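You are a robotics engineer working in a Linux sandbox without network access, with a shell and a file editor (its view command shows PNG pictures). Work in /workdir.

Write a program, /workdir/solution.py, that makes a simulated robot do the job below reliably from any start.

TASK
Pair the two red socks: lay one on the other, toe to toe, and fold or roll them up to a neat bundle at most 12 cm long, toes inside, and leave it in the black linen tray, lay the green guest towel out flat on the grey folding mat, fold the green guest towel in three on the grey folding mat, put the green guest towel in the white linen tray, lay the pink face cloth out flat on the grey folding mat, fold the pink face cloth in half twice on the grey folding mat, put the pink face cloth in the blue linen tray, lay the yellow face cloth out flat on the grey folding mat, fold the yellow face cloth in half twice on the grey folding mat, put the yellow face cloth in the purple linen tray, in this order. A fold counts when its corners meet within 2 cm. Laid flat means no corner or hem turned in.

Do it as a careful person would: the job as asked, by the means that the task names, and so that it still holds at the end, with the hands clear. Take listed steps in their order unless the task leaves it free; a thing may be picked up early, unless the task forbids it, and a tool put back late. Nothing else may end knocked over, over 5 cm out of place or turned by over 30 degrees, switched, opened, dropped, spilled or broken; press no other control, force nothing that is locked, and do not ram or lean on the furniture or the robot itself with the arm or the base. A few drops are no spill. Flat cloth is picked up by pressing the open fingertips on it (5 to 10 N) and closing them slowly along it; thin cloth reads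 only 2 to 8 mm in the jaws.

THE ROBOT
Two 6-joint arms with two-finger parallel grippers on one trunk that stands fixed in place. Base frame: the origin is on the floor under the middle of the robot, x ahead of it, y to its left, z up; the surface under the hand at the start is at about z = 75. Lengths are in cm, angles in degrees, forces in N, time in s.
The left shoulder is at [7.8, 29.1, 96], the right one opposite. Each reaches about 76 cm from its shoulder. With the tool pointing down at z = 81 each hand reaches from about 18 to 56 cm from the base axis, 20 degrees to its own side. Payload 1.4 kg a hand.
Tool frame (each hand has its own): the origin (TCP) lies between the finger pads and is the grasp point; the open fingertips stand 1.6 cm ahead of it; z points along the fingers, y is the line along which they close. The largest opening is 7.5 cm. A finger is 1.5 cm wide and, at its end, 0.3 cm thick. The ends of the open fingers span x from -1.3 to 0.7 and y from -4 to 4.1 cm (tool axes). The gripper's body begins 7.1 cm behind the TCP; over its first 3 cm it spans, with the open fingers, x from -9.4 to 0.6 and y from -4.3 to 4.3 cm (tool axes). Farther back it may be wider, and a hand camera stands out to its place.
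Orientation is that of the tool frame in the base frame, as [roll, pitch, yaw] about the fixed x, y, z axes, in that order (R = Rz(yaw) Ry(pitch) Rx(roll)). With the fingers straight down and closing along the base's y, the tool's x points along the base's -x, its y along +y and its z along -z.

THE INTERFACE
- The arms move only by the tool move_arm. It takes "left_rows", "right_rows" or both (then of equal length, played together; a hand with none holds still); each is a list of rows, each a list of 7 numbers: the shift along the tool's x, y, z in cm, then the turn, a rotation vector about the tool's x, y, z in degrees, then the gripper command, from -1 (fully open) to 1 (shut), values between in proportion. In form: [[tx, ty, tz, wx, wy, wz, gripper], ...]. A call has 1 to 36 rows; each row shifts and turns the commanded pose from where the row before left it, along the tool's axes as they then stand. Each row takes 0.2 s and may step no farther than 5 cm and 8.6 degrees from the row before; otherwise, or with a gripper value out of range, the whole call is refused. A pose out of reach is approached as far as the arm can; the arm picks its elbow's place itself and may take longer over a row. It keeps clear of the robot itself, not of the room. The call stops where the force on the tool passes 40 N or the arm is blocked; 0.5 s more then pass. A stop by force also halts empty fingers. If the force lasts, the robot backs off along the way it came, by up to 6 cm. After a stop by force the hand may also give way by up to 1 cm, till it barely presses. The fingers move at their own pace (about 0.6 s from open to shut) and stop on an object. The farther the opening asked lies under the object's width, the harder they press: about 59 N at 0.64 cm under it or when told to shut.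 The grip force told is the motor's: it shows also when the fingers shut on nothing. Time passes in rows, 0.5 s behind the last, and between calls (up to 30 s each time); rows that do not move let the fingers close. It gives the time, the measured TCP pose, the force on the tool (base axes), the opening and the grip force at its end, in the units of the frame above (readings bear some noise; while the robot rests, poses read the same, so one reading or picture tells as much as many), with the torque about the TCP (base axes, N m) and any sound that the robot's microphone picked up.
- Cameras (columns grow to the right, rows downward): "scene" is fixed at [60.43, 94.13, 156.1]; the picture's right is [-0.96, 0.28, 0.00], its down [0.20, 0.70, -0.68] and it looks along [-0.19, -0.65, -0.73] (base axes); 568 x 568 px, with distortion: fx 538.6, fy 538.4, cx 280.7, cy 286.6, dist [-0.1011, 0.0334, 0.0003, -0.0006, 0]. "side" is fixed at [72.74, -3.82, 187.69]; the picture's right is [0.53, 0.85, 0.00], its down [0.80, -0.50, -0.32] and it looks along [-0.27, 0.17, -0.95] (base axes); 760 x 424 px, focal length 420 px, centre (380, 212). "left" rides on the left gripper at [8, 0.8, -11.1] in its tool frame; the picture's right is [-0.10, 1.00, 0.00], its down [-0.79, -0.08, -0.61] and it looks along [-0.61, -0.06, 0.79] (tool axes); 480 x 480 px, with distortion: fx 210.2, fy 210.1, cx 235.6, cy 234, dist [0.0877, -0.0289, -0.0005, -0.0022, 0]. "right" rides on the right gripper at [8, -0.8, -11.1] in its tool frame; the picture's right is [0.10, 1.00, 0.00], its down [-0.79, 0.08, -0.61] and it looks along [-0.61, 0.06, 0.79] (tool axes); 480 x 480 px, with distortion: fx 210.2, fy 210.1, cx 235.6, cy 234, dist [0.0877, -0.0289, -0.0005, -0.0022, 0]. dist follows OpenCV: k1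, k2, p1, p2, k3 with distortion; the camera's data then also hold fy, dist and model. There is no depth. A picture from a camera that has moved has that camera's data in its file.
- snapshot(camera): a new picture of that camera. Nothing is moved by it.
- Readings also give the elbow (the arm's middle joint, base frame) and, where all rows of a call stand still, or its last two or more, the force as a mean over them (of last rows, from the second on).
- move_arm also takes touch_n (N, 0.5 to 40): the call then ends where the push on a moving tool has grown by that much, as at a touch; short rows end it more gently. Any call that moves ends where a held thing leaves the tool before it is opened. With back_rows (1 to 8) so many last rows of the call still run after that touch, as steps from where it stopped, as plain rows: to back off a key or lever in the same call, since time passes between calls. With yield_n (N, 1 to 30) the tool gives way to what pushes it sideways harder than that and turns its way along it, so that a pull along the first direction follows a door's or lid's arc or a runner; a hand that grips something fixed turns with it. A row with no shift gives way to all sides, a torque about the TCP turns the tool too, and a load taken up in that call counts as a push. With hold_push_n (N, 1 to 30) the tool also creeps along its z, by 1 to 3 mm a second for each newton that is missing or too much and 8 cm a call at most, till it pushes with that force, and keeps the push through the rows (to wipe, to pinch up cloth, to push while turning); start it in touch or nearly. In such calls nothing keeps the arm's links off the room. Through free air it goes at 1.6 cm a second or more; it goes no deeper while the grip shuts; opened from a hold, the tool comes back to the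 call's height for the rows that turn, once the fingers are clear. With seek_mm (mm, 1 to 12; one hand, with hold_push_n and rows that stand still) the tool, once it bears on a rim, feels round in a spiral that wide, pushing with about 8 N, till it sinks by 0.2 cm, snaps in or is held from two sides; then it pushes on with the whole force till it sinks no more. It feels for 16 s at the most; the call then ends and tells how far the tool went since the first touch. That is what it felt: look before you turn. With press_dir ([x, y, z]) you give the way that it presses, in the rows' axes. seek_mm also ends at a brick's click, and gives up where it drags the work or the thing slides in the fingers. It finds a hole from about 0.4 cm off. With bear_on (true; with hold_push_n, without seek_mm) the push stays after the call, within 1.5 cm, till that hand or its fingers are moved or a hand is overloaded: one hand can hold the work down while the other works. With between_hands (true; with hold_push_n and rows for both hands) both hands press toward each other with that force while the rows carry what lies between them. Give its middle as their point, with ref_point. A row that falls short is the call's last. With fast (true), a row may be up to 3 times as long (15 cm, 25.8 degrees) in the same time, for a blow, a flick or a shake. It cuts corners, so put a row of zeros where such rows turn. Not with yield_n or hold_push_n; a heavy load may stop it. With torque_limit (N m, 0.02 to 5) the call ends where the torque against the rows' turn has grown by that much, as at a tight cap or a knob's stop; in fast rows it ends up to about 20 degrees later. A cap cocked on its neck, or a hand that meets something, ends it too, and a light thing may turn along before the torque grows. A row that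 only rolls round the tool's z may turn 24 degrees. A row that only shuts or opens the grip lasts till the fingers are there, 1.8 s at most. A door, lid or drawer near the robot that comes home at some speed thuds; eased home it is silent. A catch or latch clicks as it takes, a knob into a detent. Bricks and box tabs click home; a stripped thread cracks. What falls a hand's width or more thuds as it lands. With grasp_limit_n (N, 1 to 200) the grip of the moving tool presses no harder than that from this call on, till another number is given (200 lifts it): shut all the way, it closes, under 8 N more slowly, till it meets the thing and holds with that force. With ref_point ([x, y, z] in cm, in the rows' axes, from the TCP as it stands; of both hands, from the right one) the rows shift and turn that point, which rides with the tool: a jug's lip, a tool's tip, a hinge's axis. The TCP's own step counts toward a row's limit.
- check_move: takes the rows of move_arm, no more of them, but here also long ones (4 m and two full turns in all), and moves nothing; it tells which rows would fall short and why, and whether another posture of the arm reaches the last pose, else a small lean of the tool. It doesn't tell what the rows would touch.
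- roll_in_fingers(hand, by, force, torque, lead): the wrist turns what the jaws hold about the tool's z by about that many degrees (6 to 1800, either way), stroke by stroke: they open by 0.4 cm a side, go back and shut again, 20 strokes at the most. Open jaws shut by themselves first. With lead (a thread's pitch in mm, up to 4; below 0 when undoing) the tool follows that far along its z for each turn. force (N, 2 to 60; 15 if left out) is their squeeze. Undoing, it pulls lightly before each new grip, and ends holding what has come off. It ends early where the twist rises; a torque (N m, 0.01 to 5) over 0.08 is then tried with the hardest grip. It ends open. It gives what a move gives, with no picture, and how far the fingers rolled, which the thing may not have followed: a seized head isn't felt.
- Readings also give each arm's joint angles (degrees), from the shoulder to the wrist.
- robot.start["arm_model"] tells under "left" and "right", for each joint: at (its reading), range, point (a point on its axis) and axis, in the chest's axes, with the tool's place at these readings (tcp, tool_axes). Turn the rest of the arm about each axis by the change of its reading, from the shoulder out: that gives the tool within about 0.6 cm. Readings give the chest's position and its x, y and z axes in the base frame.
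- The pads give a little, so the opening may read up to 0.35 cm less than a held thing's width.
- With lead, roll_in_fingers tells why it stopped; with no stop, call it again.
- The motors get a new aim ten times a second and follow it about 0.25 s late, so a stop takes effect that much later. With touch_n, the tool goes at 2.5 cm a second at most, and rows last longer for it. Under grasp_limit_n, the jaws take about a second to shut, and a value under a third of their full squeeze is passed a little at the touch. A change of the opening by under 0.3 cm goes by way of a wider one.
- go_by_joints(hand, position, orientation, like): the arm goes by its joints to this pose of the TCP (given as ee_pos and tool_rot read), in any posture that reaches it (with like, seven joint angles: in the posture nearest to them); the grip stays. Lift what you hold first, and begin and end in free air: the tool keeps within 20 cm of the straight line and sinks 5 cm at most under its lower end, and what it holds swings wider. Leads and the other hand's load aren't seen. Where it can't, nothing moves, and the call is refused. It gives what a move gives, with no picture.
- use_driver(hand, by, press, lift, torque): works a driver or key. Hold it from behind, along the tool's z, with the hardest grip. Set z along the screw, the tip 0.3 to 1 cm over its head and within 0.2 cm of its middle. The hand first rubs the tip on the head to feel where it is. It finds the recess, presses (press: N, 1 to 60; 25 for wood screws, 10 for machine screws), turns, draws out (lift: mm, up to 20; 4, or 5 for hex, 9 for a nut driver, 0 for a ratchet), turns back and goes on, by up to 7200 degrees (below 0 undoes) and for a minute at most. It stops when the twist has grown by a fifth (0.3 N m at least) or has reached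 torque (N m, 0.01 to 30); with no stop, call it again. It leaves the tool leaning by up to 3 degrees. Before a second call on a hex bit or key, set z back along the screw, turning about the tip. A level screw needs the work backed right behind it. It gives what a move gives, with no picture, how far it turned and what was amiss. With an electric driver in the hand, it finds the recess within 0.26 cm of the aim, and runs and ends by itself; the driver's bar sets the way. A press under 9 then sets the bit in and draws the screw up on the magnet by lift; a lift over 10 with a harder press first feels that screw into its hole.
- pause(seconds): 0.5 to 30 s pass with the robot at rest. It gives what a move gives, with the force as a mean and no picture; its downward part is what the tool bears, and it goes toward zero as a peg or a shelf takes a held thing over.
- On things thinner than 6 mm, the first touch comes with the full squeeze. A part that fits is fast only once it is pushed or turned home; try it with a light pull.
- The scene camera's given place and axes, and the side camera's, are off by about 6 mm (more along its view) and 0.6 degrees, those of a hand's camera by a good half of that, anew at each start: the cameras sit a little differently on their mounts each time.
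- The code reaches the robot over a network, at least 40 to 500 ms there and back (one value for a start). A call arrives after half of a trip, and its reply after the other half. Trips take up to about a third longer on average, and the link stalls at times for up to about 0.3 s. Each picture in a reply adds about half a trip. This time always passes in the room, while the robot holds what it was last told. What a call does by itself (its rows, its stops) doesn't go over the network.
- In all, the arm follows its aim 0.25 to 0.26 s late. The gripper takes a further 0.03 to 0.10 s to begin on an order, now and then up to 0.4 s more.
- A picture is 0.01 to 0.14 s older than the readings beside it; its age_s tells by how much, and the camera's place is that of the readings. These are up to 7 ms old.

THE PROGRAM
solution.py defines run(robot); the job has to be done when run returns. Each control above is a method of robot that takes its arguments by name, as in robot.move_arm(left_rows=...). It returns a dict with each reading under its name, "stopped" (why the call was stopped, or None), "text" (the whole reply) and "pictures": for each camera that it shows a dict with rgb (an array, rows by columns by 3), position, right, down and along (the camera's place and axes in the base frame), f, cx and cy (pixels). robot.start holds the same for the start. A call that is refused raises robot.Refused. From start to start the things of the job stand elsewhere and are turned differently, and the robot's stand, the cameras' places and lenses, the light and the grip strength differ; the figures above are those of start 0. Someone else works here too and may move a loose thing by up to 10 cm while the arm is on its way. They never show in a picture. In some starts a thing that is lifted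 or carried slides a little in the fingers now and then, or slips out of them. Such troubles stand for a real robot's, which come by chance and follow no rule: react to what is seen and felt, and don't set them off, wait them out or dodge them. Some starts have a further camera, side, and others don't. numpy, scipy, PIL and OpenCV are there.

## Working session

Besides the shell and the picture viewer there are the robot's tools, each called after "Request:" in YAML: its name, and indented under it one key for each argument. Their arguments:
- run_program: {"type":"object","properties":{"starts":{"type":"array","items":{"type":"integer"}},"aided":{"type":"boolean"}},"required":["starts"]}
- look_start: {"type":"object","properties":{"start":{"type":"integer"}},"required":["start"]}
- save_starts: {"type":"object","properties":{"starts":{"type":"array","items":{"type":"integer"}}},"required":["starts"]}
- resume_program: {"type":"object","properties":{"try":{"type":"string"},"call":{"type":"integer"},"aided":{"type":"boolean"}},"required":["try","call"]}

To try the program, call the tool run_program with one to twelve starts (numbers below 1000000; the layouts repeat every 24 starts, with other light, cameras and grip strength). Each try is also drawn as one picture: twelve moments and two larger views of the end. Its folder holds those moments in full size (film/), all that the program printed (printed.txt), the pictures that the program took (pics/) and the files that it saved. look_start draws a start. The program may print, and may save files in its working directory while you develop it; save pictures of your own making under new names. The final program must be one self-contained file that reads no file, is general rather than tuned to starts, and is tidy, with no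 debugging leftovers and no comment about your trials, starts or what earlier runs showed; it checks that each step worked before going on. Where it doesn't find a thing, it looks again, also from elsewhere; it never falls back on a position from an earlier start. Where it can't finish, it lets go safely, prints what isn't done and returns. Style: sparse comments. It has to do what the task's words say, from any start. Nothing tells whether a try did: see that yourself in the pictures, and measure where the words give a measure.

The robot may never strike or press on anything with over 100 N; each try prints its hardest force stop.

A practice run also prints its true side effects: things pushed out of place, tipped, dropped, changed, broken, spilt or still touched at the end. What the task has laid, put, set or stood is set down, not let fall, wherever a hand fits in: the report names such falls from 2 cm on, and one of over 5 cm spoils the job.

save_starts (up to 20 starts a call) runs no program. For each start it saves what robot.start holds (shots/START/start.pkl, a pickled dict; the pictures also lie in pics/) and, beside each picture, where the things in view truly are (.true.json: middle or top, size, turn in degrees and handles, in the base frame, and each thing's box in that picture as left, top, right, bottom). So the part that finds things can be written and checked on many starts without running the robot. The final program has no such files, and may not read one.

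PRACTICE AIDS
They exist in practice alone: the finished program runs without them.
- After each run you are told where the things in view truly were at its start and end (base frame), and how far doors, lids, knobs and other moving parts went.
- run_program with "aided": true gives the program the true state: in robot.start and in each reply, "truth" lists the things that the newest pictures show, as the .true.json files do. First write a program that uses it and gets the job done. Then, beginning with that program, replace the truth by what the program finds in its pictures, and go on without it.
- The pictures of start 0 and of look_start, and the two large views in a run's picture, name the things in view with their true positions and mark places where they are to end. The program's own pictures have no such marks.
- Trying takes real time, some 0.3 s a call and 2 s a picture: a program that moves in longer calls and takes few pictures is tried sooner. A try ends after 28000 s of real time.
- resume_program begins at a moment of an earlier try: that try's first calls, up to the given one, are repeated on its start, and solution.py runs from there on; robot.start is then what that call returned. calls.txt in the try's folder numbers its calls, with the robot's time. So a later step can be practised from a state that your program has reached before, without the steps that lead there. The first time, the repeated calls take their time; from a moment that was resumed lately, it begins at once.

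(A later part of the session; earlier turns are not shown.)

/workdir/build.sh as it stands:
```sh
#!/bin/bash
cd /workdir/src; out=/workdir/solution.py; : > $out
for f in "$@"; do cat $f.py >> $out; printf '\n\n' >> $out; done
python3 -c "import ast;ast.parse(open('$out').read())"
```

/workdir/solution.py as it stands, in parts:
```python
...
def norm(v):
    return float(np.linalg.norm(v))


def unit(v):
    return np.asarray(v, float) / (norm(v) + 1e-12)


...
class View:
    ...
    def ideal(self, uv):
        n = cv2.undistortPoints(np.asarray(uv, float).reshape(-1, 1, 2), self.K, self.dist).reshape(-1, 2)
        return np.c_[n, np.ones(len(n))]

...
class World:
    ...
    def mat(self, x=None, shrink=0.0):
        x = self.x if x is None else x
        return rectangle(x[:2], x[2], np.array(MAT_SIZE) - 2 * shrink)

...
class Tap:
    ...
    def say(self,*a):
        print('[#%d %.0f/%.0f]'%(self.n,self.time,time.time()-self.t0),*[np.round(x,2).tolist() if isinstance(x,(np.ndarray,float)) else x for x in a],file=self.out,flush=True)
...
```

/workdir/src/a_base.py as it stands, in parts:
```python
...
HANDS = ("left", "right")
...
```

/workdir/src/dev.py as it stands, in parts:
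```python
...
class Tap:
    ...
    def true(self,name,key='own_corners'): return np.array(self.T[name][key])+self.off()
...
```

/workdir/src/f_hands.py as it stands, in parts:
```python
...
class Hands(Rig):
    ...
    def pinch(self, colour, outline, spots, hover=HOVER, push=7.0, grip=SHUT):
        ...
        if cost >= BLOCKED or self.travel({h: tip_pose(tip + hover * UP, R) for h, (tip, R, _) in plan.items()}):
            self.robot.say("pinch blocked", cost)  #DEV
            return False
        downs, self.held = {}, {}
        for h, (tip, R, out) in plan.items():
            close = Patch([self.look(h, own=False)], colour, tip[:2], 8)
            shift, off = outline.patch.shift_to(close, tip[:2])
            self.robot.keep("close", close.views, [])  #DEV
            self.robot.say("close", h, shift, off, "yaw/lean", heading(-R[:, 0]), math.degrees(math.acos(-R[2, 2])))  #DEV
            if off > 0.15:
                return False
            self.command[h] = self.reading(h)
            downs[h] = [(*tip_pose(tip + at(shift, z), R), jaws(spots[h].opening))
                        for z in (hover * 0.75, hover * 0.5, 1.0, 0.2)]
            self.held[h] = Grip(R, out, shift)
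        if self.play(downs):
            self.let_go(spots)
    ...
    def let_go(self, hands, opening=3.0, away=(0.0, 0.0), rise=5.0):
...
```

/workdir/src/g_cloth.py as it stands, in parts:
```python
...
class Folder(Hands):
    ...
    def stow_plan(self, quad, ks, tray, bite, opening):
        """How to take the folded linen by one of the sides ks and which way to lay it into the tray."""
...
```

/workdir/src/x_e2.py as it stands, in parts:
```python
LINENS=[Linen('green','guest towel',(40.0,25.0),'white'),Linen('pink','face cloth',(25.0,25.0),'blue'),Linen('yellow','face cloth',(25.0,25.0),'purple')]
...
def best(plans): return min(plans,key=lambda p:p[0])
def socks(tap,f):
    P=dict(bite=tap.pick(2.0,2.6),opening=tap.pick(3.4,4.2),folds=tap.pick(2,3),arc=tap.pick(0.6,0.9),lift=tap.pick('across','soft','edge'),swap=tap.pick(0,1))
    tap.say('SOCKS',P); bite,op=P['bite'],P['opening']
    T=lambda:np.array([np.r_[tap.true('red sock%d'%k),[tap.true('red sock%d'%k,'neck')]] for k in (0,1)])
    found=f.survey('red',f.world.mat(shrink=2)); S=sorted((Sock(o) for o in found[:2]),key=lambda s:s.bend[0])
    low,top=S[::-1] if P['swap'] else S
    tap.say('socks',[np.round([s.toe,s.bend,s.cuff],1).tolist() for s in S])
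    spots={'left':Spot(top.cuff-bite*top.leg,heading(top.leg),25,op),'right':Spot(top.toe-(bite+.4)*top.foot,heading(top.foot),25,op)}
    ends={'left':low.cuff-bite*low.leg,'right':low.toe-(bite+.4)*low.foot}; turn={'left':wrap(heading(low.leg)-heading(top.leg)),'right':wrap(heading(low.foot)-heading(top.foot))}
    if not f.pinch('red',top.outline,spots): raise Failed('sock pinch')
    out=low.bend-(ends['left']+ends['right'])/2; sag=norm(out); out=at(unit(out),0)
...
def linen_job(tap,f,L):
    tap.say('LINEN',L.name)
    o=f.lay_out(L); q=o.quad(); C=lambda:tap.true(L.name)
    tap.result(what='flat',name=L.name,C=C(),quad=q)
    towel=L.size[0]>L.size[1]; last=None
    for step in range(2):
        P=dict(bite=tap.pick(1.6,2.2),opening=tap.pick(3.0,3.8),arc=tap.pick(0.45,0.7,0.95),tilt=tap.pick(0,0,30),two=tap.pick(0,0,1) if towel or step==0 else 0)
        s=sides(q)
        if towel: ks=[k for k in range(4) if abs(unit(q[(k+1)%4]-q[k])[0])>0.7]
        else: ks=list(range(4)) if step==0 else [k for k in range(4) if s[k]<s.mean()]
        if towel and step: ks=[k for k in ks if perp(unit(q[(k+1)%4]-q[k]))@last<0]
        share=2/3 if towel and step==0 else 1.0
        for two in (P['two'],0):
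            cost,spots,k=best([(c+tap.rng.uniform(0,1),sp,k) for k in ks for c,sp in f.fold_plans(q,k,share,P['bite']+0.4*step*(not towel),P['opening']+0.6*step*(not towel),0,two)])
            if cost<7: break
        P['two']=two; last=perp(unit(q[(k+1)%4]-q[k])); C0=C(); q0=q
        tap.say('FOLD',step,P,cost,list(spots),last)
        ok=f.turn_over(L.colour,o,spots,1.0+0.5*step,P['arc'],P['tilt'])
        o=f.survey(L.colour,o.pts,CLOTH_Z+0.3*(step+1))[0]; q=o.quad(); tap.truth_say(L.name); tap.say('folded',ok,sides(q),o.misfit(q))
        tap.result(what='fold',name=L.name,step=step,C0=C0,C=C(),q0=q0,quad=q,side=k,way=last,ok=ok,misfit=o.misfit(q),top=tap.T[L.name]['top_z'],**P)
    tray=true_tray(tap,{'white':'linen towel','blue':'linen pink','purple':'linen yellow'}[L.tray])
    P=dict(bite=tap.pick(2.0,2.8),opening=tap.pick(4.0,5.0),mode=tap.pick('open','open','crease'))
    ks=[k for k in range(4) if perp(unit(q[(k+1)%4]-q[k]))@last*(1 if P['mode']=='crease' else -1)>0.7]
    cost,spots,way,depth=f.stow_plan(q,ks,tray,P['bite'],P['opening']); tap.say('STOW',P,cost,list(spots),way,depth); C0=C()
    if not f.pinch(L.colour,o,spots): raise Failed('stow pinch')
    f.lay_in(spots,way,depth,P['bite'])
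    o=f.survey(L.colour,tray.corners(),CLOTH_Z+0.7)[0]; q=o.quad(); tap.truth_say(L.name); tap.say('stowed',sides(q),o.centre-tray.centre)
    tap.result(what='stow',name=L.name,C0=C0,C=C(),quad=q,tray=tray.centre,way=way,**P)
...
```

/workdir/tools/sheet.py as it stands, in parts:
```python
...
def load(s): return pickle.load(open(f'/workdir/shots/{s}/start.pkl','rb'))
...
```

```bash
cd /workdir; cat > tools/fake.py <<'E'
"""dry run of solution.py against a kinematic stand-in with paper-like cloth, to catch crashes"""
import sys,os,json,pickle,time,numpy as np,cv2
from scipy.spatial.transform import Rotation
s=int(sys.argv[1]); G={}
os.system(f'rm -rf /tmp/dry_start{s}'); os.makedirs(f'/tmp/dry_start{s}',exist_ok=True); os.chdir(f'/tmp/dry_start{s}')
exec(open('/workdir/solution.py').read(),G)
H=G['HANDS']; unit=G['unit']; toward=G['toward']
def rgb(t,g=130): t=G['TINTS'][t] if isinstance(t,str) else t; return [min(255,(g+4)*np.exp(t[0])-4),g,min(255,(g+4)*np.exp(t[1])-4)]
def fill(poly):
    lo=poly.min(0)-1; m=np.zeros((400,400),np.uint8); cv2.fillPoly(m,[np.round((poly-lo)/0.15).astype(np.int32)],1)
    return np.argwhere(m)[:,::-1]*0.15+lo
class Fake:
    class Refused(Exception): pass
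    def __init__(self):
        self.start=d=pickle.load(open(f'/workdir/shots/{s}/start.pkl','rb'))
        self.T=T=json.load(open(f'/workdir/shots/{s}/pics/000_scene.true.json'))['things']
        self.P={h:(np.array(d[h+'_ee_pos']),Rotation.from_euler('xyz',d[h+'_tool_rot'],degrees=True).as_matrix()) for h in H}; self.t=0; self.d=dict(d)
        self.C=[]; self.hold={}; self.rays={}
        for t in T:
            if 'own_corners' not in t: continue
            oc=np.array(t['own_corners'])[:,:2]; c=np.array(t['corners'])[:,:2]
            if 'sock' in t['name']:
                n=np.array(t['neck'][:2]); toe=oc[0]; f=unit(oc[1]-oc[0]); w=np.array([f[1],-f[0]])
                poly=np.array([toe+w*2,toe+f*3+w*4,oc[1],oc[2],oc[3],n,toe+f*2-w*1.5])
            else: poly=cv2.convexHull(oc.astype(np.float32))[:,0].astype(float)
            self.C.append(dict(t=t,pts=np.r_[oc,fill(poly)],col=t['name'].split()[0]))
        self.mat=[t for t in T if 'mat' in t['name']][0]
        for n in d['pictures']: d['pictures'][n]=self.render(n)
        d['truth']=self.truth()
    def truth(self):
        for c in self.C: c['t']['own_corners']=np.c_[c['pts'][:4],[75.6]*4].tolist()
        return json.loads(json.dumps(self.T))
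    def tip(self,h): p,R=self.P[h]; return (p+1.6*R[:,2])
    def move_arm(self,**kw):
        r=dict(self.d); r['text']='time_s'; r['pictures']={}; r['stopped']=None; rel={}
        for h in H:
            for row in kw.get(h+'_rows',[]):
                p,R=self.P[h]; k=3 if kw.get('fast') else 1
                assert np.linalg.norm(row[:3])<=5*k and np.linalg.norm(row[3:6])<=8.6*k and -1<=row[6]<=1
                p=p+R@row[:3]; R=R@G['rot'](row[3:6]); self.P[h]=p,R; tp=self.tip(h)
                if row[6]>0.3 and h not in self.hold and tp[2]<77:
                    d=[np.linalg.norm(c['pts']-tp[:2],axis=1).min() for c in self.C]; ks=[k for k in range(len(d)) if d[k]<1]
                    if ks: self.hold[h]=(ks,tp,G['heading'](R[:2,1]))
                if row[6]<0.3 and h in self.hold: rel[h]=self.hold.pop(h)+(tp,G['heading'](R[:2,1]))
                r[h+'_finger_gap']=max(0.3*(h in self.hold),(1-row[6])*3.75)
                q=G['inverse'](h,p,R); sl=np.minimum(q-G['LIMITS'][:,0],G['LIMITS'][:,1]-q).min()
                if sl<-4: print('slack',h,sl.round(),p.round(0),self.t)
            p,R=self.P[h]; r[h+'_ee_pos']=p; r[h+'_tool_rot']=Rotation.from_matrix(R).as_euler('xyz',degrees=True)
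        if rel: self.release(list(rel.values()))
        self.t+=0.8+0.2*max(len(v) for k,v in kw.items() if k.endswith('_rows') and isinstance(v,list)); r['time_s']=self.t; self.d=r; r['truth']=self.truth()
        return r
    def release(self,rel):
        a=np.mean([x[1][:2] for x in rel],0); b=np.mean([x[3][:2] for x in rel],0)
        for k in rel[0][0]:
            c=self.C[k]; P=c['pts']
            if np.linalg.norm(b-a)<0.7 and len(rel)==1: continue
            if c['col']!='red' and not c.get('flat'):
                if len(rel)==2: c['flat']=1; q=G['rectangle'](np.array([32,self.mat['top'][1]]),3,(25,40 if c['col']=='green' else 25))
                else: m=np.array(self.mat['top'][:2]); q=np.array([m+[0,-15],m+[8,0],m+[0,15],m+[-6,1]])
                c['pts']=np.r_[q,fill(q)]
            elif np.linalg.norm(P-b,axis=1).min()<2:
                u=unit(b-a); t=(P-(a+b)/2)@u; c['pts']=P-2*np.minimum(t,0)[:,None]*u
            else:
                th=rel[0][4]-rel[0][2]; c['pts']=(P-a)@G['rot']([0,0,th])[:2,:2].T+b
    def render(self,camera):
        p=dict(self.start['pictures'][camera])
        if camera in self.P:
            p0=np.array(self.start[camera+'_ee_pos']); R0=Rotation.from_euler('xyz',self.start[camera+'_tool_rot'],degrees=True).as_matrix(); q,R=self.P[camera]; D=R@R0.T
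            p['position']=q+D@(p['position']-p0)
            for k in ('right','down','along'): p[k]=D@p[k]
        v=G['View'](camera,p); h,w=p['rgb'].shape[:2]
        if camera not in self.rays: self.rays[camera]=v.ideal(np.indices((w,h)).T.reshape(-1,2))
        d=self.rays[camera]@v.R.T; xy=(v.pos+d*((75.4-v.pos[2])/np.minimum(d[:,2],-1e-3))[:,None])[:,:2]
        tex=np.zeros((1200,700,3),np.uint8); tex[:]=rgb('wood'); pix=lambda x:np.round((x-[-10,-100])/0.16).astype(np.int32)
        cv2.fillPoly(tex,[pix(G['rectangle'](np.array(self.mat['top'][:2]),self.mat['yaw'],self.mat['size']))],rgb('grey'))
        for t in self.T:
            if t['name'].startswith('linen'):
                col={'sock':rgb('grey',25),'towel':rgb('grey',220),'pink':rgb('blue'),'yellow':rgb('purple',90)}[t['name'].split()[1]]
                cv2.fillPoly(tex,[pix(G['rectangle'](np.array(t['top'][:2]),t['yaw'],np.array(t['size'])+0.6))],col)
        for c in self.C:
            m=np.zeros(tex.shape[:2],np.uint8); q=np.clip(pix(c['pts']),0,[699,1199]); m[q[:,1],q[:,0]]=1
            tex[cv2.morphologyEx(m,cv2.MORPH_CLOSE,np.ones((3,3),np.uint8))>0]=rgb(c['col'],70 if c['col']=='red' else 130)
        p['rgb']=cv2.remap(tex,((xy-[-10,-100])/0.16).reshape(h,w,2).astype(np.float32),None,cv2.INTER_LINEAR)
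        return p
    def snapshot(self,camera):
        self.t+=0.4
        return {'pictures':{camera:self.render(camera)},'text':'','truth':self.truth(),'time_s':self.t}
if __name__=='__main__':
    G['View'].fingertips=lambda self,g:g
    t0=time.process_time(); G['run'](Fake()); print(open('say.txt').read()[-int(sys.argv[2]) if len(sys.argv)>2 else -600:]); print('cpu',time.process_time()-t0)
E
./build.sh a_base b_view c_world d_rig e_see f_hands g_cloth dev x_e2; time python3 tools/fake.py 1 5000
```

```text
8.17 16.44
[#96 147/5]    cand [(0.06,1.2),(0.11,0.6),(0.17,0.4)]
[#96 147/5] hold right [61.9,-31.6] 250.04 0.0
[#98 149/5] close right [0.0,-0.1] 0.0 yaw/lean -19.96 21.0
[#99 150/5] down [61.3,-33.5,75.5] [-0.1,0.7,-0.4]
[#100 152/5] shut [61.3,-33.5,75.5] [-0.1,0.7,-0.4] 0.3 0.0
[#104 161/5]    true [[33.9,-12.8,75.6],[41.9,2.2,75.6],[33.9,17.2,75.6],[27.9,3.2,75.6]] 0.35 80.3
[#104 161/5] flat? [11.3,20.8,13.3,26.0] 8.42 13.68 -5.05
[#104 161/5]    cand [(0.05,0.2),(0.15,0.8),(0.07,0.7),(0.16,0.6)]
[#104 161/5] hold left [31.0,3.0] 179.94 -54.94 right [34.0,-9.1] 263.7 -28.7
[#106 163/5] close left [0.0,-0.1] 0.0 yaw/lean 69.94 7.0
[#107 164/5] close right [0.0,-0.3] 0.0 yaw/lean 3.7 0.0
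[#108 165/5] down [29.4,3.5,75.5] [0.6,-0.2,0.5] [34.1,-11.2,75.5] [-0.1,0.7,-0.4]
[#109 167/5] shut [29.4,3.5,75.5] [0.6,-0.2,0.5] 0.3 0.0 [34.1,-11.2,75.5] [-0.1,0.7,-0.4] 0.3 0.0
[#111 173/6] taut None 33.35 [0.6,-0.2,0.5] [-0.1,0.7,-0.4] 0.3 0.3
[#111 173/6]    true [[33.9,-12.9,75.6],[41.9,2.1,75.6],[33.9,17.1,75.6],[27.9,3.1,75.6]] 0.35 80.3
[#117 181/6]    true [[43.8,15.3,75.6],[18.8,14.0,75.6],[20.1,-11.0,75.6],[45.1,-9.7,75.6]] 0.35 80.3
[#117 181/6] flat? [24.3,24.3,24.6,24.3] 0.25 0.75 -2.05
[#117 181/6] FOLD 0 {'bite': 2.2,'opening': 3.0,'arc': 0.7,'tilt': 30,'two': 0} 0.29 ['left'] [0.1,-1.0]
[#119 183/6] close left [0.0,0.3] 0.0 yaw/lean 2.95 0.0
[#120 185/6] down [31.1,14.0,75.5] [0.6,-0.2,0.5]
[#121 187/6] shut [31.1,14.0,75.5] [0.6,-0.2,0.5] 0.3 0.0
[#122 190/6] over [0.0,-0.0,0.4] [0.6,-0.2,0.5] 0.3
[#128 196/6]    true [[44.8,-8.0,75.6],[19.8,-9.0,75.6],[20.1,-11.0,75.6],[45.1,-9.7,75.6]] 0.35 80.3
[#128 196/6] folded True [24.5,12.8,24.6,12.8] 0.26
[#128 196/6] FOLD 1 {'bite': 2.2,'opening': 3.8,'arc': 0.45,'tilt': 30,'two': 0} 0.49 ['right'] [-1.0,-0.1]
[#130 199/6] close right [0.4,0.0] 0.0 yaw/lean 93.99 0.0
[#131 200/6] down [44.3,-3.2,75.5] [-0.1,0.7,-0.4]
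[#132 202/6] shut [44.3,-3.2,75.5] [-0.1,0.7,-0.4] 0.3 0.0
[#133 206/6] over [0.0,0.0,0.4] [-0.1,0.7,-0.4] 0.3
[#137 210/7]    true [[22.0,-8.6,75.6],[19.8,-9.0,75.6],[20.1,-11.0,75.6],[21.8,-10.3,75.6]] 0.35 80.3
[#137 210/7] folded True [13.1,13.1,12.8,12.8] 0.45
[#137 210/7] STOW {'bite': 2.8,'opening': 5.0,'mode': 'crease'} 0.43 ['left'] 0.0 12.95
[#139 213/7] close left [0.1,0.1] 0.0 yaw/lean -89.08 0.0
[#140 214/7] down [32.9,-3.6,75.5] [0.6,-0.2,0.5]
[#141 216/7] shut [32.9,-3.6,75.5] [0.6,-0.2,0.5] 0.3 0.0
[#144 224/7] in [0.0,0.0,0.4] [0.6,-0.2,0.5] 0.3
[#147 228/7]    true [[35.9,44.9,75.6],[33.9,44.2,75.6],[34.3,42.2,75.6],[36.0,43.2,75.6]] 0.35 80.3
[#147 228/7] stowed [13.0,13.2,12.8,12.7] [-4.0,-1.0]
[#147 228/7] LINEN green guest towel
[#150 230/7]    true [[60.5,17.4,75.6],[68.3,11.6,75.6],[52.3,-0.5,75.6],[63.3,16.9,75.6]] 0.22 83.0
[#150 230/7] flat? [17.7,9.0,19.0,9.1] 7.64 22.33 16.99
[#150 230/7]    cand [(0.05,0.9),(0.62,0.5),(0.05,0.5),(0.45,0.4)]
[#150 230/7] hold left [61.5,14.4] 423.0 62.0 right [54.4,2.6] 229.55 5.45
[#152 234/7] close left [-0.1,0.1] 0.0 yaw/lean -27.0 27.0
[#153 234/7] close right [0.1,-0.5] 0.0 yaw/lean 149.55 21.0
[#154 236/7] down [62.2,16.1,75.5] [0.6,-0.2,0.5] [53.6,0.6,75.5] [-0.1,0.7,-0.4]
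[#155 238/7] shut [62.2,16.1,75.5] [0.6,-0.2,0.5] 0.3 0.0 [53.6,0.6,75.5] [-0.1,0.7,-0.4] 0.3 0.0
[#157 245/8] taut None 45.17 [0.6,-0.2,0.5] [-0.1,0.7,-0.4] 0.3 0.3
[#157 245/8]    true [[60.5,17.4,75.6],[68.3,11.6,75.6],[52.3,-0.5,75.6],[63.3,16.9,75.6]] 0.22 83.0
[#163 255/8]    true [[43.4,22.8,75.6],[18.4,21.5,75.6],[20.5,-18.5,75.6],[45.5,-17.2,75.6]] 0.22 83.0
[#163 255/8] flat? [24.7,39.3,24.3,39.3] 0.27 0.73 -1.15
[#163 255/8] FOLD 0 {'bite': 1.6,'opening': 3.8,'arc': 0.45,'tilt': 30,'two': 0} 0.53 ['right'] [-0.1,1.0]
[#165 257/8] close right [0.0,-0.3] 0.0 yaw/lean 2.94 0.0
[#166 259/8] down [32.9,-18.0,75.5] [-0.1,0.7,-0.4]
[#167 261/8] shut [32.9,-18.0,75.5] [-0.1,0.7,-0.4] 0.3 0.0
[#168 264/8] over [0.0,0.0,0.4] [-0.1,0.7,-0.4] 0.3
[#172 268/8]    true [[43.4,22.8,75.6],[18.4,21.5,75.6],[19.2,6.2,75.6],[44.2,7.5,75.6]] 0.22 83.0
[#172 268/8] folded True [24.4,26.8,24.3,26.9] 0.31
[#172 268/9] FOLD 1 {'bite': 2.2,'opening': 3.8,'arc': 0.95,'tilt': 0,'two': 0} 0.26 ['left'] [0.1,-1.0]
[#174 271/9] close left [0.0,0.4] 0.0 yaw/lean 3.38 0.0
[#175 272/9] down [30.6,21.8,75.5] [0.6,-0.2,0.5]
[#176 274/9] shut [30.6,21.8,75.5] [0.6,-0.2,0.5] 0.3 0.0
[#177 278/9] over [0.0,-0.0,0.4] [0.6,-0.2,0.5] 0.3
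[#183 284/9]    true [[44.7,-2.7,75.6],[19.7,-4.0,75.6],[19.2,6.2,75.6],[44.2,7.6,75.6]] 0.22 83.0
[#183 284/9] folded True [24.5,14.4,24.4,14.1] 0.28
[#183 284/9] STOW {'bite': 2.8,'opening': 4.0,'mode': 'crease'} 0.05 ['left'] 92.0 14.24
[#185 285/9] close left [0.0,0.0] 0.0 yaw/lean 2.22 0.0
[#186 287/9] down [31.5,8.5,75.5] [0.6,-0.2,0.5]
[#187 289/9] shut [31.5,8.5,75.5] [0.6,-0.2,0.5] 0.3 0.0
[#190 296/9] in [-0.0,-0.0,0.4] [0.6,-0.2,0.5] 0.3
[#195 301/9]    true [[47.9,29.8,75.6],[24.5,21.0,75.6],[20.9,30.6,75.6],[44.3,39.4,75.6]] 0.22 83.0
[#195 301/9] stowed [23.9,14.4,24.2,14.0] [2.0,-3.0]

cpu 15.471764092
real	0m10.201s
user	0m15.712s
sys	0m0.520s
```

```bash
cd /workdir; export OMP_NUM_THREADS=1 OPENBLAS_NUM_THREADS=1; for s in 17 5 2 0 4 12; do echo == $s; python3 tools/fake.py $s 100000 > /tmp/o$s.txt; grep -c slack /tmp/o$s.txt; grep -A12 Traceback /tmp/o$s.txt | tail -5; grep -E "blocked|STOW|tray|Failed|Error" /tmp/o$s.txt; tail -3 /tmp/o$s.txt | cut -c1-150; done; grep slack /tmp/o17.txt | head
```

```text
== 17
0
  File "<string>",line 1294,in linen_job
Failed: stow pinch


cpu 4.477876409
[#45 68/2] tray 1.76 69.9 [0.0,0.0,0.4] 2.5 [-0.7,-0.5,1.0]
[#94 143/4] STOW {'bite': 2.0,'opening': 5.0,'mode': 'open'} 27.85 ['right'] -91.0 12.79
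[#94 143/4] pinch blocked 26.33
Failed: stow pinch


cpu 4.477876409
== 5
0
  File "<string>",line 871,in pinch
ValueError: math domain error


cpu 1.378176591
ValueError: math domain error


cpu 1.378176591
== 2
0
  File "<string>",line 1261,in socks
Failed: bundle


cpu 1.900132055
Failed: bundle


cpu 1.900132055
== 0
0
[#34 52/1] tray 1.21 65.96 [0.0,0.0,0.4] 0.3 [0.1,-0.5,-0.7]
[#84 125/3] STOW {'bite': 2.0,'opening': 5.0,'mode': 'open'} 0.05 ['left'] 90.0 14.24
[#132 196/5] STOW {'bite': 2.8,'opening': 5.0,'mode': 'crease'} 0.52 ['left'] 86.0 13.16
[#186 282/8] STOW {'bite': 2.8,'opening': 4.0,'mode': 'crease'} 0.55 ['left'] 90.0 12.98
[#196 299/8] stowed [12.5,12.8,12.7,13.0] [0.0,-3.8]

cpu 8.206289414
== 4
0
  File "<string>",line 871,in pinch
ValueError: math domain error


cpu 1.365375453
ValueError: math domain error


cpu 1.365375453
== 12
0
  File "<string>",line 1294,in linen_job
Failed: stow pinch


cpu 7.234572316
[#43 62/1] tray 1.36 66.77 [0.0,0.0,0.4] 2.5 [-0.5,-0.3,-0.1]
[#87 125/4] STOW {'bite': 2.0,'opening': 4.0,'mode': 'crease'} 0.04 ['left'] 90.0 14.03
[#143 211/7] STOW {'bite': 2.8,'opening': 5.0,'mode': 'open'} 22.36 ['left'] -90.0 13.0
[#143 211/7] pinch blocked 21.87
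Failed: stow pinch


cpu 7.234572316
```

```bash
cd /workdir; tail -22 /tmp/o2.txt | cut -c1-220; grep -B12 "pinch blocked" /tmp/o12.txt | cut -c1-200
```

```text
[#18 27/1] over [0.0,0.0,0.4] [0.0,-0.2,-0.1] 0.3
[#24 32/1] sockfold True [8.0,28.2,9.2,26.2] [[[41.7,-32.2,75.6],[50.7,-17.9,75.6],[42.0,-2.7,75.6],[37.3,-5.9,75.6],[26.2,-15.5,75.4]],[[43.5,-20.8,75.6],[49.8,-20.2,75.6],[45.4,-3.2,75.6],[40.0,-5.0,75.6],[42.5,-21.0,7
[#26 34/1] close right [0.0,-0.1] 0.0 yaw/lean -25.58 0.0
[#27 35/1] down [41.3,-31.4,75.5] [0.0,-0.2,-0.1]
[#28 37/1] shut [41.3,-31.4,75.5] [0.0,-0.2,-0.1] 0.3 0.0
[#29 41/1] over [0.0,0.0,0.4] [0.0,-0.2,-0.1] 0.3
[#33 45/1] sockfold True [8.1,22.4,9.6,23.0] [[[44.0,-10.9,75.6],[50.7,-17.9,75.6],[42.0,-2.7,75.6],[37.3,-5.8,75.6],[26.2,-15.5,75.4]],[[43.5,-20.8,75.6],[49.8,-20.2,75.6],[45.4,-3.2,75.6],[40.0,-5.0,75.6],[42.5,-21.0,7
[#35 46/1] close right [0.0,0.6] 0.0 yaw/lean 18.09 0.0
[#36 48/1] down [40.5,-4.6,75.5] [0.0,-0.2,-0.1]
[#37 50/1] shut [40.5,-4.6,75.5] [0.0,-0.2,-0.1] 0.3 0.0
[#38 54/1] over [0.0,0.0,0.4] [0.0,-0.2,-0.1] 0.3
[#42 57/2] sockfold True [12.4,10.4,15.5,6.9] [[[45.7,-16.3,75.6],[50.7,-17.9,75.6],[48.8,-24.1,75.6],[43.2,-24.3,75.6],[26.2,-15.5,75.4]],[[43.5,-20.8,75.6],[49.8,-20.2,75.6],[51.3,-21.8,75.6],[45.8,-23.4,75.6],[42.5,-2
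[#44 59/2] close right [0.3,-0.5] 0.0 yaw/lean 18.09 0.0
[#45 61/2] down [47.3,-26.7,75.5] [0.0,-0.2,-0.1]
[#46 63/2] shut [47.3,-26.7,75.5] [0.0,-0.2,-0.1] 0.0 0.0
[#47 64/2] Traceback (most recent call last):
  File "<string>",line 1307,in run
  File "<string>",line 1261,in socks
Failed: bundle


cpu 1.900132055
[#127 187/6] shut [30.9,24.4,75.5] [-0.5,-0.3,-0.1] 0.3 0.0
[#128 191/6] over [0.0,0.0,0.4] [-0.5,-0.3,-0.1] 0.3
[#134 196/6]    true [[45.1,2.8,75.6],[20.2,1.1,75.6],[20.1,-0.8,75.6],[45.1,0.5,75.6]] 0.24 81.2
[#134 196/6] folded True [24.6,13.2,24.7,13.2] 0.37
[#134 196/6] FOLD 1 {'bite': 1.6,'opening': 3.0,'arc': 0.7,'tilt': 0,'two': 0} 0.7 ['right'] [-1.0,-0.1]
[#136 199/7] close right [0.3,0.0] 0.0 yaw/lean 93.91 14.0
[#137 201/7] down [44.5,7.0,75.5] [-0.5,-0.3,-0.4]
[#138 203/7] shut [44.5,7.0,75.5] [-0.5,-0.3,-0.4] 0.3 0.0
[#139 206/7] over [0.0,0.0,0.4] [-0.5,-0.3,-0.4] 0.3
[#143 211/7]    true [[21.5,2.0,75.6],[20.2,1.1,75.6],[20.1,-0.8,75.6],[21.7,-0.3,75.6]] 0.24 81.2
[#143 211/7] folded True [13.1,13.4,12.9,13.4] 0.6
[#143 211/7] STOW {'bite': 2.8,'opening': 5.0,'mode': 'open'} 22.36 ['left'] -90.0 13.0
[#143 211/7] pinch blocked 21.87
```

```bash
cd /workdir; python3 - <<'E'
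import re
p='src/f_hands.py'; s=open(p).read()
s=s.replace("math.degrees(math.acos(-R[2, 2]))","math.degrees(math.acos(min(1, -R[2, 2])))"); open(p,'w').write(s)
p='src/x_e2.py'; s=open(p).read()
s=s.replace("""    cost,spots,way,depth=f.stow_plan(q,ks,tray,P['bite'],P['opening']); tap.say""","""    cost,spots,way,depth=f.stow_plan(q,ks,tray,P['bite'],P['opening'])
    if cost>7: P['mode']='any'; cost,spots,way,depth=f.stow_plan(q,range(4),tray,P['bite'],P['opening'])
    tap.say""")
s=s.replace("""        socks(tap,f)
        for L in LINENS[k:]+LINENS[:k]: linen_job(tap,f,L)
""","""        for job in [lambda:socks(tap,f)]+[lambda L=L:linen_job(tap,f,L) for L in LINENS[k:]+LINENS[:k]]:
            try: job()
            except Exception:
                tap.say(traceback.format_exc()[-500:]); f.let_go(HANDS)
""")
open(p,'w').write(s)
p='tools/fake.py'; s=open(p).read()
s=s.replace("np.array([32,self","np.array([35.5,self"); open(p,'w').write(s)
E
./build.sh a_base b_view c_world d_rig e_see f_hands g_cloth dev x_e2
export OMP_NUM_THREADS=1 OPENBLAS_NUM_THREADS=1; for s in 17 5 2 4 12; do echo == $s; python3 tools/fake.py $s 100000 > /tmp/o$s.txt; grep -c slack /tmp/o$s.txt; grep -E "blocked|STOW|tray|Failed|Error" /tmp/o$s.txt; tail -3 /tmp/o$s.txt | cut -c1-150; done
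```

```text
== 17
2
[#47 70/2] tray 1.81 69.87 [0.0,0.0,0.4] 2.5 [-0.7,-0.5,1.0]
[#96 145/4] STOW {'bite': 2.8,'opening': 5.0,'mode': 'crease'} 1.77 ['right'] -91.0 12.93
[#150 234/7] STOW {'bite': 2.0,'opening': 5.0,'mode': 'open'} 0.02 ['right'] -90.0 14.27
[#205 322/10] STOW {'bite': 2.8,'opening': 4.0,'mode': 'open'} 0.12 ['right'] -90.0 13.33
[#215 341/10] stowed [13.2,12.9,13.4,12.7] [6.7,-3.1]

cpu 10.794976046
== 5
2
[#43 64/2] tray 1.2 62.16 [0.0,0.0,0.4] 2.5 [0.2,0.6,0.9]
[#83 120/3] STOW {'bite': 2.8,'opening': 5.0,'mode': 'crease'} 0.12 ['left'] -90.0 12.98
[#139 207/6] STOW {'bite': 2.8,'opening': 4.0,'mode': 'open'} 0.03 ['left'] -90.0 14.09
[#187 281/10] STOW {'bite': 2.0,'opening': 4.0,'mode': 'open'} 0.08 ['left'] -93.0 13.1
[#197 298/10] stowed [13.0,13.1,12.9,12.9] [-1.9,4.4]

cpu 10.216486298
== 2
0
[#43 64/2] tray 1.24 64.17 [0.0,-0.0,0.4] 0.3 [-0.9,-0.2,-0.6]
[#91 135/5] STOW {'bite': 2.0,'opening': 4.0,'mode': 'open'} 0.1 ['left'] 93.0 13.04
[#145 221/7] STOW {'bite': 2.8,'opening': 5.0,'mode': 'crease'} 0.14 ['left'] 90.0 13.9
[#199 307/12] STOW {'bite': 2.0,'opening': 5.0,'mode': 'open'} 0.83 ['right'] -90.0 13.28
[#209 327/12] stowed [13.2,12.2,14.1,7.2] [7.4,-2.7]

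cpu 12.213690517
== 4
2
[#34 52/1] tray 1.08 64.88 [0.0,-0.0,0.4] 0.3 [0.5,1.2,-0.2]
[#82 123/4] STOW {'bite': 2.8,'opening': 5.0,'mode': 'open'} 0.91 ['left'] -90.0 13.19
[#136 208/7] STOW {'bite': 2.0,'opening': 4.0,'mode': 'crease'} 0.28 ['left'] -1.0 12.95
[#184 281/10] STOW {'bite': 2.8,'opening': 5.0,'mode': 'open'} 0.09 ['left'] 90.0 14.38
[#194 298/10] stowed [14.3,24.1,14.3,24.1] [-1.1,-2.4]

cpu 10.655015623
== 12
0
[#43 63/2] tray 1.24 66.76 [0.0,0.0,0.4] 0.3 [-0.5,-0.3,-0.1]
[#85 122/4] STOW {'bite': 2.0,'opening': 5.0,'mode': 'open'} 0.06 ['left'] -90.0 14.34
[#139 205/6] STOW {'bite': 2.8,'opening': 5.0,'mode': 'open'} 0.03 ['left'] 90.0 12.95
[#185 273/8] STOW {'bite': 2.8,'opening': 4.0,'mode': 'open'} 1.05 ['left'] -90.0 12.94
[#195 290/9] stowed [12.7,12.7,12.7,12.9] [-3.1,2.9]

cpu 8.883019485
```

```bash
grep slack /tmp/o17.txt /tmp/o5.txt /tmp/o4.txt
```

```text
/tmp/o17.txt:slack left -12.0 [ 25. -18.  83.] 305.00000000000006
/tmp/o17.txt:slack left -12.0 [ 31. -13.  87.] 306.6000000000001
/tmp/o5.txt:slack right -12.0 [35. 22. 84.] 186.20000000000007
/tmp/o5.txt:slack right -12.0 [41. 16. 87.] 187.80000000000007
/tmp/o4.txt:slack left -6.0 [ 46. -11.  83.] 261.6
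/tmp/o4.txt:slack left -6.0 [50. -5. 87.] 263.20000000000005
```

Request:
run_program:
  starts: [0,1,2,4,5,6,7,8,12,13,15,17]
  aided: true

```text
start 0: the program ran to its end; ended at 327 s after 170 calls; force stops 0; side effects: none; picture: runs/007_start0/film.png
truly, at the start (base frame, cm): linen sock top [71.2, 40.1, 75.4], turned 102.0 degrees; red sock middle [26.3, 3.8, 75.7], its own corners (two of the hem, then the upper outer ends) [[18.8, -8.7, 75.8], [32.4, 1.3, 75.8], [29.8, 18.6, 75.8], [24.3, 17.4, 76.0]], the middle of its top edge [25.0, 1.2, 75.4], 100% lying open; red sock middle [43.6, 9.7, 75.7], its own corners (two of the hem, then the upper outer ends) [[37.6, -3.5, 75.8], [50.0, 7.9, 75.8], [45.6, 24.8, 75.8], [40.2, 23.1, 76.0]], the middle of its top edge [42.7, 7.0, 75.4], 100% lying open; green guest towel middle [63.0, 19.0, 77.6], its own corners [[64.6, 26.9, 75.3], [71.3, 18.8, 75.7], [54.6, 8.6, 75.4], [66.5, 24.7, 80.6]], 22% lying open; grey folding mat top [34.0, 7.2, 75.3], turned 90.0 degrees; linen towel top [33.0, 38.7, 75.4], turned -90.0 degrees; pink face cloth middle [30.8, -25.2, 77.0], its own corners [[24.7, -19.0, 76.2], [28.1, -26.4, 75.3], [23.2, -33.8, 75.7], [28.0, -17.8, 75.8]], 31% lying open; linen pink top [26.0, 57.1, 75.4], turned -94.0 degrees; yellow face cloth middle [63.2, -6.9, 76.8], its own corners [[72.9, -8.3, 77.5], [67.7, -13.6, 75.3], [55.5, -17.0, 77.1], [69.3, -1.5, 75.3]], 31% lying open; linen yellow top [44.0, 56.4, 75.4], turned -90.0 degrees; white linen tray middle [33.0, 38.7, 76.5], turned -90.0 degrees
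truly, at the end (base frame, cm): linen sock top [71.2, 40.1, 75.4], turned 102.0 degrees; red sock middle [69.0, 39.6, 77.8], its own corners (two of the hem, then the upper outer ends) [[65.5, 40.5, 76.5], [64.2, 38.4, 79.0], [65.9, 41.4, 75.5], [67.4, 37.2, 75.5]], the middle of its top edge [70.2, 37.7, 78.2], 29% lying open; red sock middle [69.5, 39.0, 77.8], its own corners (two of the hem, then the upper outer ends) [[66.1, 39.9, 77.2], [65.5, 38.0, 79.8], [67.8, 41.5, 75.5], [71.4, 38.2, 75.5]], the middle of its top edge [69.6, 37.3, 75.9], 30% lying open; green guest towel middle [29.6, 11.8, 76.2], its own corners [[46.6, 27.1, 77.6], [22.7, 25.6, 76.2], [23.0, -11.0, 76.4], [32.3, 10.7, 75.6]], 46% lying open; grey folding mat top [34.0, 7.2, 75.3], turned 90.0 degrees; linen towel top [33.0, 38.7, 75.4], turned -90.0 degrees; pink face cloth middle [35.7, -0.7, 76.1], its own corners [[48.3, 11.1, 76.0], [46.9, -13.5, 75.6], [22.9, -12.0, 76.6], [24.6, 11.6, 78.4]], 98% lying open; linen pink top [26.0, 57.1, 75.4], turned -94.0 degrees; yellow face cloth middle [63.2, -6.9, 76.8], its own corners [[72.9, -8.3, 77.5], [67.7, -13.6, 75.3], [55.5, -17.0, 77.1], [69.3, -1.5, 75.3]], 31% lying open; linen yellow top [44.0, 56.4, 75.4], turned -90.0 degrees; blue linen tray middle [26.0, 57.1, 76.5], turned -94.0 degrees; white linen tray middle [33.0, 38.7, 76.5], turned -90.0 degrees; purple linen tray middle [44.0, 56.4, 76.5], turned -90.0 degrees; address label middle [37.5, 73.0, 82.5], turned -90.0 degrees; label feeder middle [40.1, 73.0, 78.7], turned -90.0 degrees
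truly, parts that move: light switch rocker turns from -7 (shut) to 7 (open) degrees: -7 at the start, -7 to -7 on the way, -7 at the end

start 1: the program ran to its end; ended at 212 s after 122 calls; force stops 0; side effects: wash sock0 is still touched; wash sock1 is still touched; picture: runs/007_start1/film.png
truly, at the start (base frame, cm): linen sock top [70.8, 32.0, 75.4], turned -168.0 degrees; red sock middle [25.7, -1.5, 75.7], its own corners (two of the hem, then the upper outer ends) [[19.5, -14.6, 75.8], [32.0, -3.4, 75.8], [27.8, 13.6, 75.8], [22.4, 11.9, 76.0]], the middle of its top edge [24.7, -4.2, 75.4], 100% lying open; red sock middle [42.1, 5.1, 75.7], its own corners (two of the hem, then the upper outer ends) [[35.1, -7.7, 75.8], [48.3, 2.8, 75.8], [45.1, 20.0, 75.8], [39.6, 18.6, 76.0]], the middle of its top edge [40.9, 2.5, 75.4], 100% lying open; green guest towel middle [60.0, 10.7, 77.8], its own corners [[60.6, 17.4, 75.3], [68.4, 11.6, 75.8], [52.4, -0.5, 75.4], [63.4, 16.9, 80.5]], 22% lying open; grey folding mat top [34.0, 2.2, 75.3], turned 90.0 degrees; linen towel top [32.3, 33.0, 75.4], turned -88.0 degrees; pink face cloth middle [38.4, -30.9, 77.1], its own corners [[31.6, -25.2, 76.1], [35.1, -32.7, 75.3], [32.4, -38.1, 80.0], [35.8, -23.2, 76.5]], 26% lying open; linen pink top [24.3, 53.9, 75.4], turned -87.0 degrees; yellow face cloth middle [60.1, -23.4, 76.6], its own corners [[68.0, -17.3, 76.1], [67.1, -27.6, 75.3], [61.1, -35.6, 75.3], [62.2, -13.3, 75.3]], 35% lying open; linen yellow top [44.0, 51.4, 75.4], turned -90.0 degrees; white linen tray middle [32.3, 33.0, 76.5], turned -88.0 degrees; purple linen tray middle [44.0, 51.4, 76.5], turned -90.0 degrees; blue linen tray middle [24.3, 53.9, 76.5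], turned -87.0 degrees
truly, at the end (base frame, cm): linen sock top [70.8, 32.0, 75.4], turned -168.0 degrees; red sock middle [25.7, 44.4, 77.7], its own corners (two of the hem, then the upper outer ends) [[27.3, 46.0, 78.6], [26.0, 45.5, 79.0], [29.9, 46.5, 77.6], [24.9, 47.0, 78.7]], the middle of its top edge [23.6, 43.3, 79.1], 19% lying open; red sock middle [24.9, 43.9, 77.0], its own corners (two of the hem, then the upper outer ends) [[25.1, 46.1, 78.9], [22.6, 44.9, 81.6], [33.6, 43.3, 75.7], [31.4, 46.2, 75.3]], the middle of its top edge [21.1, 44.4, 76.6], 32% lying open; green guest towel middle [60.0, 10.7, 77.8], its own corners [[60.6, 17.4, 75.3], [68.4, 11.6, 75.8], [52.2, -0.9, 75.4], [63.4, 16.8, 80.5]], 22% lying open; grey folding mat top [34.0, 2.2, 75.3], turned 90.0 degrees; linen towel top [32.3, 33.0, 75.4], turned -88.0 degrees; pink face cloth middle [27.0, -0.6, 76.0], its own corners [[24.1, -13.4, 75.6], [24.7, -13.6, 76.9], [17.8, 9.1, 76.7], [19.5, 10.4, 76.2]], 51% lying open; linen pink top [24.2, 54.3, 75.4], turned -87.0 degrees; yellow face cloth middle [60.1, -23.4, 76.6], its own corners [[68.0, -17.3, 76.1], [67.1, -27.6, 75.3], [61.1, -35.6, 75.3], [62.2, -13.3, 75.3]], 35% lying open; linen yellow top [44.0, 51.4, 75.4], turned -90.0 degrees; blue linen tray middle [24.2, 54.3, 76.5], turned -87.0 degrees; white linen tray middle [32.3, 33.0, 76.5], turned -88.0 degrees; purple linen tray middle [44.0, 51.4, 76.5], turned -90.0 degrees; address label middle [37.5, 68.0, 82.5], turned -90.0 degrees; label feeder middle [40.1, 68.0, 78.7], turned -90.0 degrees; red tape gun middle [35.4, 82.9, 77.9], turned 2.0 degrees
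truly, parts that move: light switch rocker turns from -7 (shut) to 7 (open) degrees: -7 at the start, -7 to -7 on the way, -7 at the end

start 2: the program ran to its end; ended at 267 s after 153 calls; force stops 3, the hardest at 43 N; side effects: none; picture: runs/007_start2/film.png
truly, at the start (base frame, cm): linen sock top [67.1, 10.3, 75.4], turned 88.0 degrees; red sock middle [27.5, -12.9, 75.7], its own corners (two of the hem, then the upper outer ends) [[19.4, -25.0, 75.8], [33.5, -15.7, 75.8], [31.9, 1.7, 75.8], [26.3, 0.8, 76.0]], the middle of its top edge [26.2, -15.4, 75.4], 100% lying open; red sock middle [43.4, -18.2, 75.7], its own corners (two of the hem, then the upper outer ends) [[37.3, -31.5, 75.8], [49.8, -20.1, 75.8], [45.4, -3.1, 75.9], [40.0, -4.9, 76.0]], the middle of its top edge [42.5, -20.9, 75.4], 100% lying open; green guest towel middle [61.5, -11.6, 77.9], its own corners [[62.5, -4.4, 75.3], [69.8, -11.3, 75.8], [54.2, -22.7, 75.4], [65.0, -6.0, 80.0]], 21% lying open; grey folding mat top [34.0, -17.8, 75.3], turned 90.0 degrees; linen towel top [33.0, 13.7, 75.4], turned -90.0 degrees; pink face cloth middle [41.8, -49.9, 77.0], its own corners [[34.7, -44.4, 76.1], [39.0, -52.0, 75.3], [37.7, -60.7, 75.3], [37.8, -42.9, 76.4]], 30% lying open; linen pink top [26.0, 31.4, 75.4], turned -90.0 degrees; yellow face cloth middle [59.5, -39.8, 76.9], its own corners [[67.6, -33.6, 77.5], [67.4, -42.6, 76.5], [61.3, -52.6, 76.8], [58.9, -31.2, 75.3]], 32% lying open; linen yellow top [45.2, 31.9, 75.4], turned -87.0 degrees; white linen tray middle [33.0, 13.7, 76.5], turned -90.0 degrees; blue linen tray middle [26.0, 31.4, 76.5], turned -90.0 degrees; purple linen tray middle [45.2, 31.9, 76.5], turned -87.0 degrees
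truly, at the end (base frame, cm): linen sock top [67.1, 10.3, 75.4], turned 88.0 degrees; red sock middle [61.8, 9.0, 76.6], its own corners (two of the hem, then the upper outer ends) [[60.5, 13.3, 75.9], [66.3, 11.0, 78.9], [56.1, 9.6, 75.4], [55.2, 4.1, 75.5]], the middle of its top edge [61.9, 10.0, 75.9], 47% lying open; red sock middle [30.9, 7.3, 77.4], its own corners (two of the hem, then the upper outer ends) [[29.5, 2.6, 77.5], [23.4, 8.2, 75.6], [38.4, 6.3, 75.6], [37.7, 4.4, 78.7]], the middle of its top edge [29.2, 7.8, 79.3], 44% lying open; green guest towel middle [37.4, -17.2, 76.0], its own corners [[50.3, -36.7, 75.6], [25.1, -35.3, 75.6], [24.3, -0.3, 77.3], [49.1, 1.3, 75.6]], 95% lying open; grey folding mat top [34.0, -17.8, 75.3], turned 90.0 degrees; linen towel top [32.4, 13.7, 75.4], turned -92.0 degrees; pink face cloth middle [41.8, -49.9, 77.0], its own corners [[34.7, -44.4, 76.1], [39.0, -52.0, 75.3], [37.7, -60.7, 75.3], [37.8, -42.9, 76.4]], 30% lying open; linen pink top [26.0, 31.4, 75.4], turned -90.0 degrees; yellow face cloth middle [35.3, -10.8, 75.6], its own corners [[47.5, -23.4, 75.6], [47.2, 1.3, 75.6], [22.5, 1.5, 75.6], [22.8, -22.2, 76.1]], 100% lying open; linen yellow top [45.2, 31.9, 75.4], turned -87.0 degrees; white linen tray middle [32.4, 13.7, 76.5], turned -92.0 degrees; black linen tray middle [67.1, 10.3, 76.5], turned 88.0 degrees; purple linen tray middle [45.2, 31.9, 76.5], turned -87.0 degrees; blue linen tray middle [26.0, 31.4, 76.5], turned -90.0 degrees
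truly, parts that move: brown carton right bottom flap turns from 90 (shut) to 0 (open) degrees: -0 at the start, -0 to -0 on the way, -0 at the end; light switch rocker turns from -7 (shut) to 7 (open) degrees: -7 at the start, -7 to -7 on the way, -7 at the end

start 4: the program ran to its end; ended at 268 s after 152 calls; force stops 0; side effects: wash yellow is still touched; picture: runs/007_start4/film.png
truly, at the start (base frame, cm): linen sock top [70.8, 25.8, 75.4], turned -108.0 degrees; red sock middle [26.4, -6.8, 75.7], its own corners (two of the hem, then the upper outer ends) [[18.1, -18.8, 75.8], [32.3, -9.7, 75.8], [31.0, 7.7, 75.8], [25.4, 6.9, 76.0]], the middle of its top edge [25.0, -9.3, 75.4], 100% lying open; red sock middle [43.8, -9.3, 75.7], its own corners (two of the hem, then the upper outer ends) [[38.0, -22.6, 75.8], [50.2, -11.1, 75.8], [45.6, 5.8, 75.8], [40.2, 4.0, 76.0]], the middle of its top edge [42.9, -12.0, 75.4], 100% lying open; green guest towel middle [59.7, 0.3, 77.1], its own corners [[61.7, 6.8, 75.3], [69.2, 0.7, 75.7], [52.6, -10.5, 75.4], [47.9, 8.1, 75.6]], 31% lying open; grey folding mat top [34.0, -7.8, 75.3], turned 90.0 degrees; linen towel top [33.0, 23.7, 75.4], turned -90.0 degrees; pink face cloth middle [39.0, -41.2, 76.9], its own corners [[33.3, -33.3, 75.9], [36.5, -42.2, 75.3], [33.0, -51.6, 75.1], [38.4, -31.2, 75.4]], 33% lying open; linen pink top [26.0, 41.4, 75.4], turned -90.0 degrees; yellow face cloth middle [57.6, -28.4, 76.8], its own corners [[66.7, -23.5, 75.5], [63.3, -33.5, 75.3], [57.2, -40.6, 75.3], [59.4, -19.1, 75.3]], 33% lying open; linen yellow top [43.7, 41.6, 75.4], turned -91.0 degrees; white linen tray middle [33.0, 23.7, 76.5], turned -90.0 degrees; blue linen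 tray middle [26.0, 41.4, 76.5], turned -90.0 degrees; purple linen tray middle [43.7, 41.6, 76.5], turned -91.0 degrees
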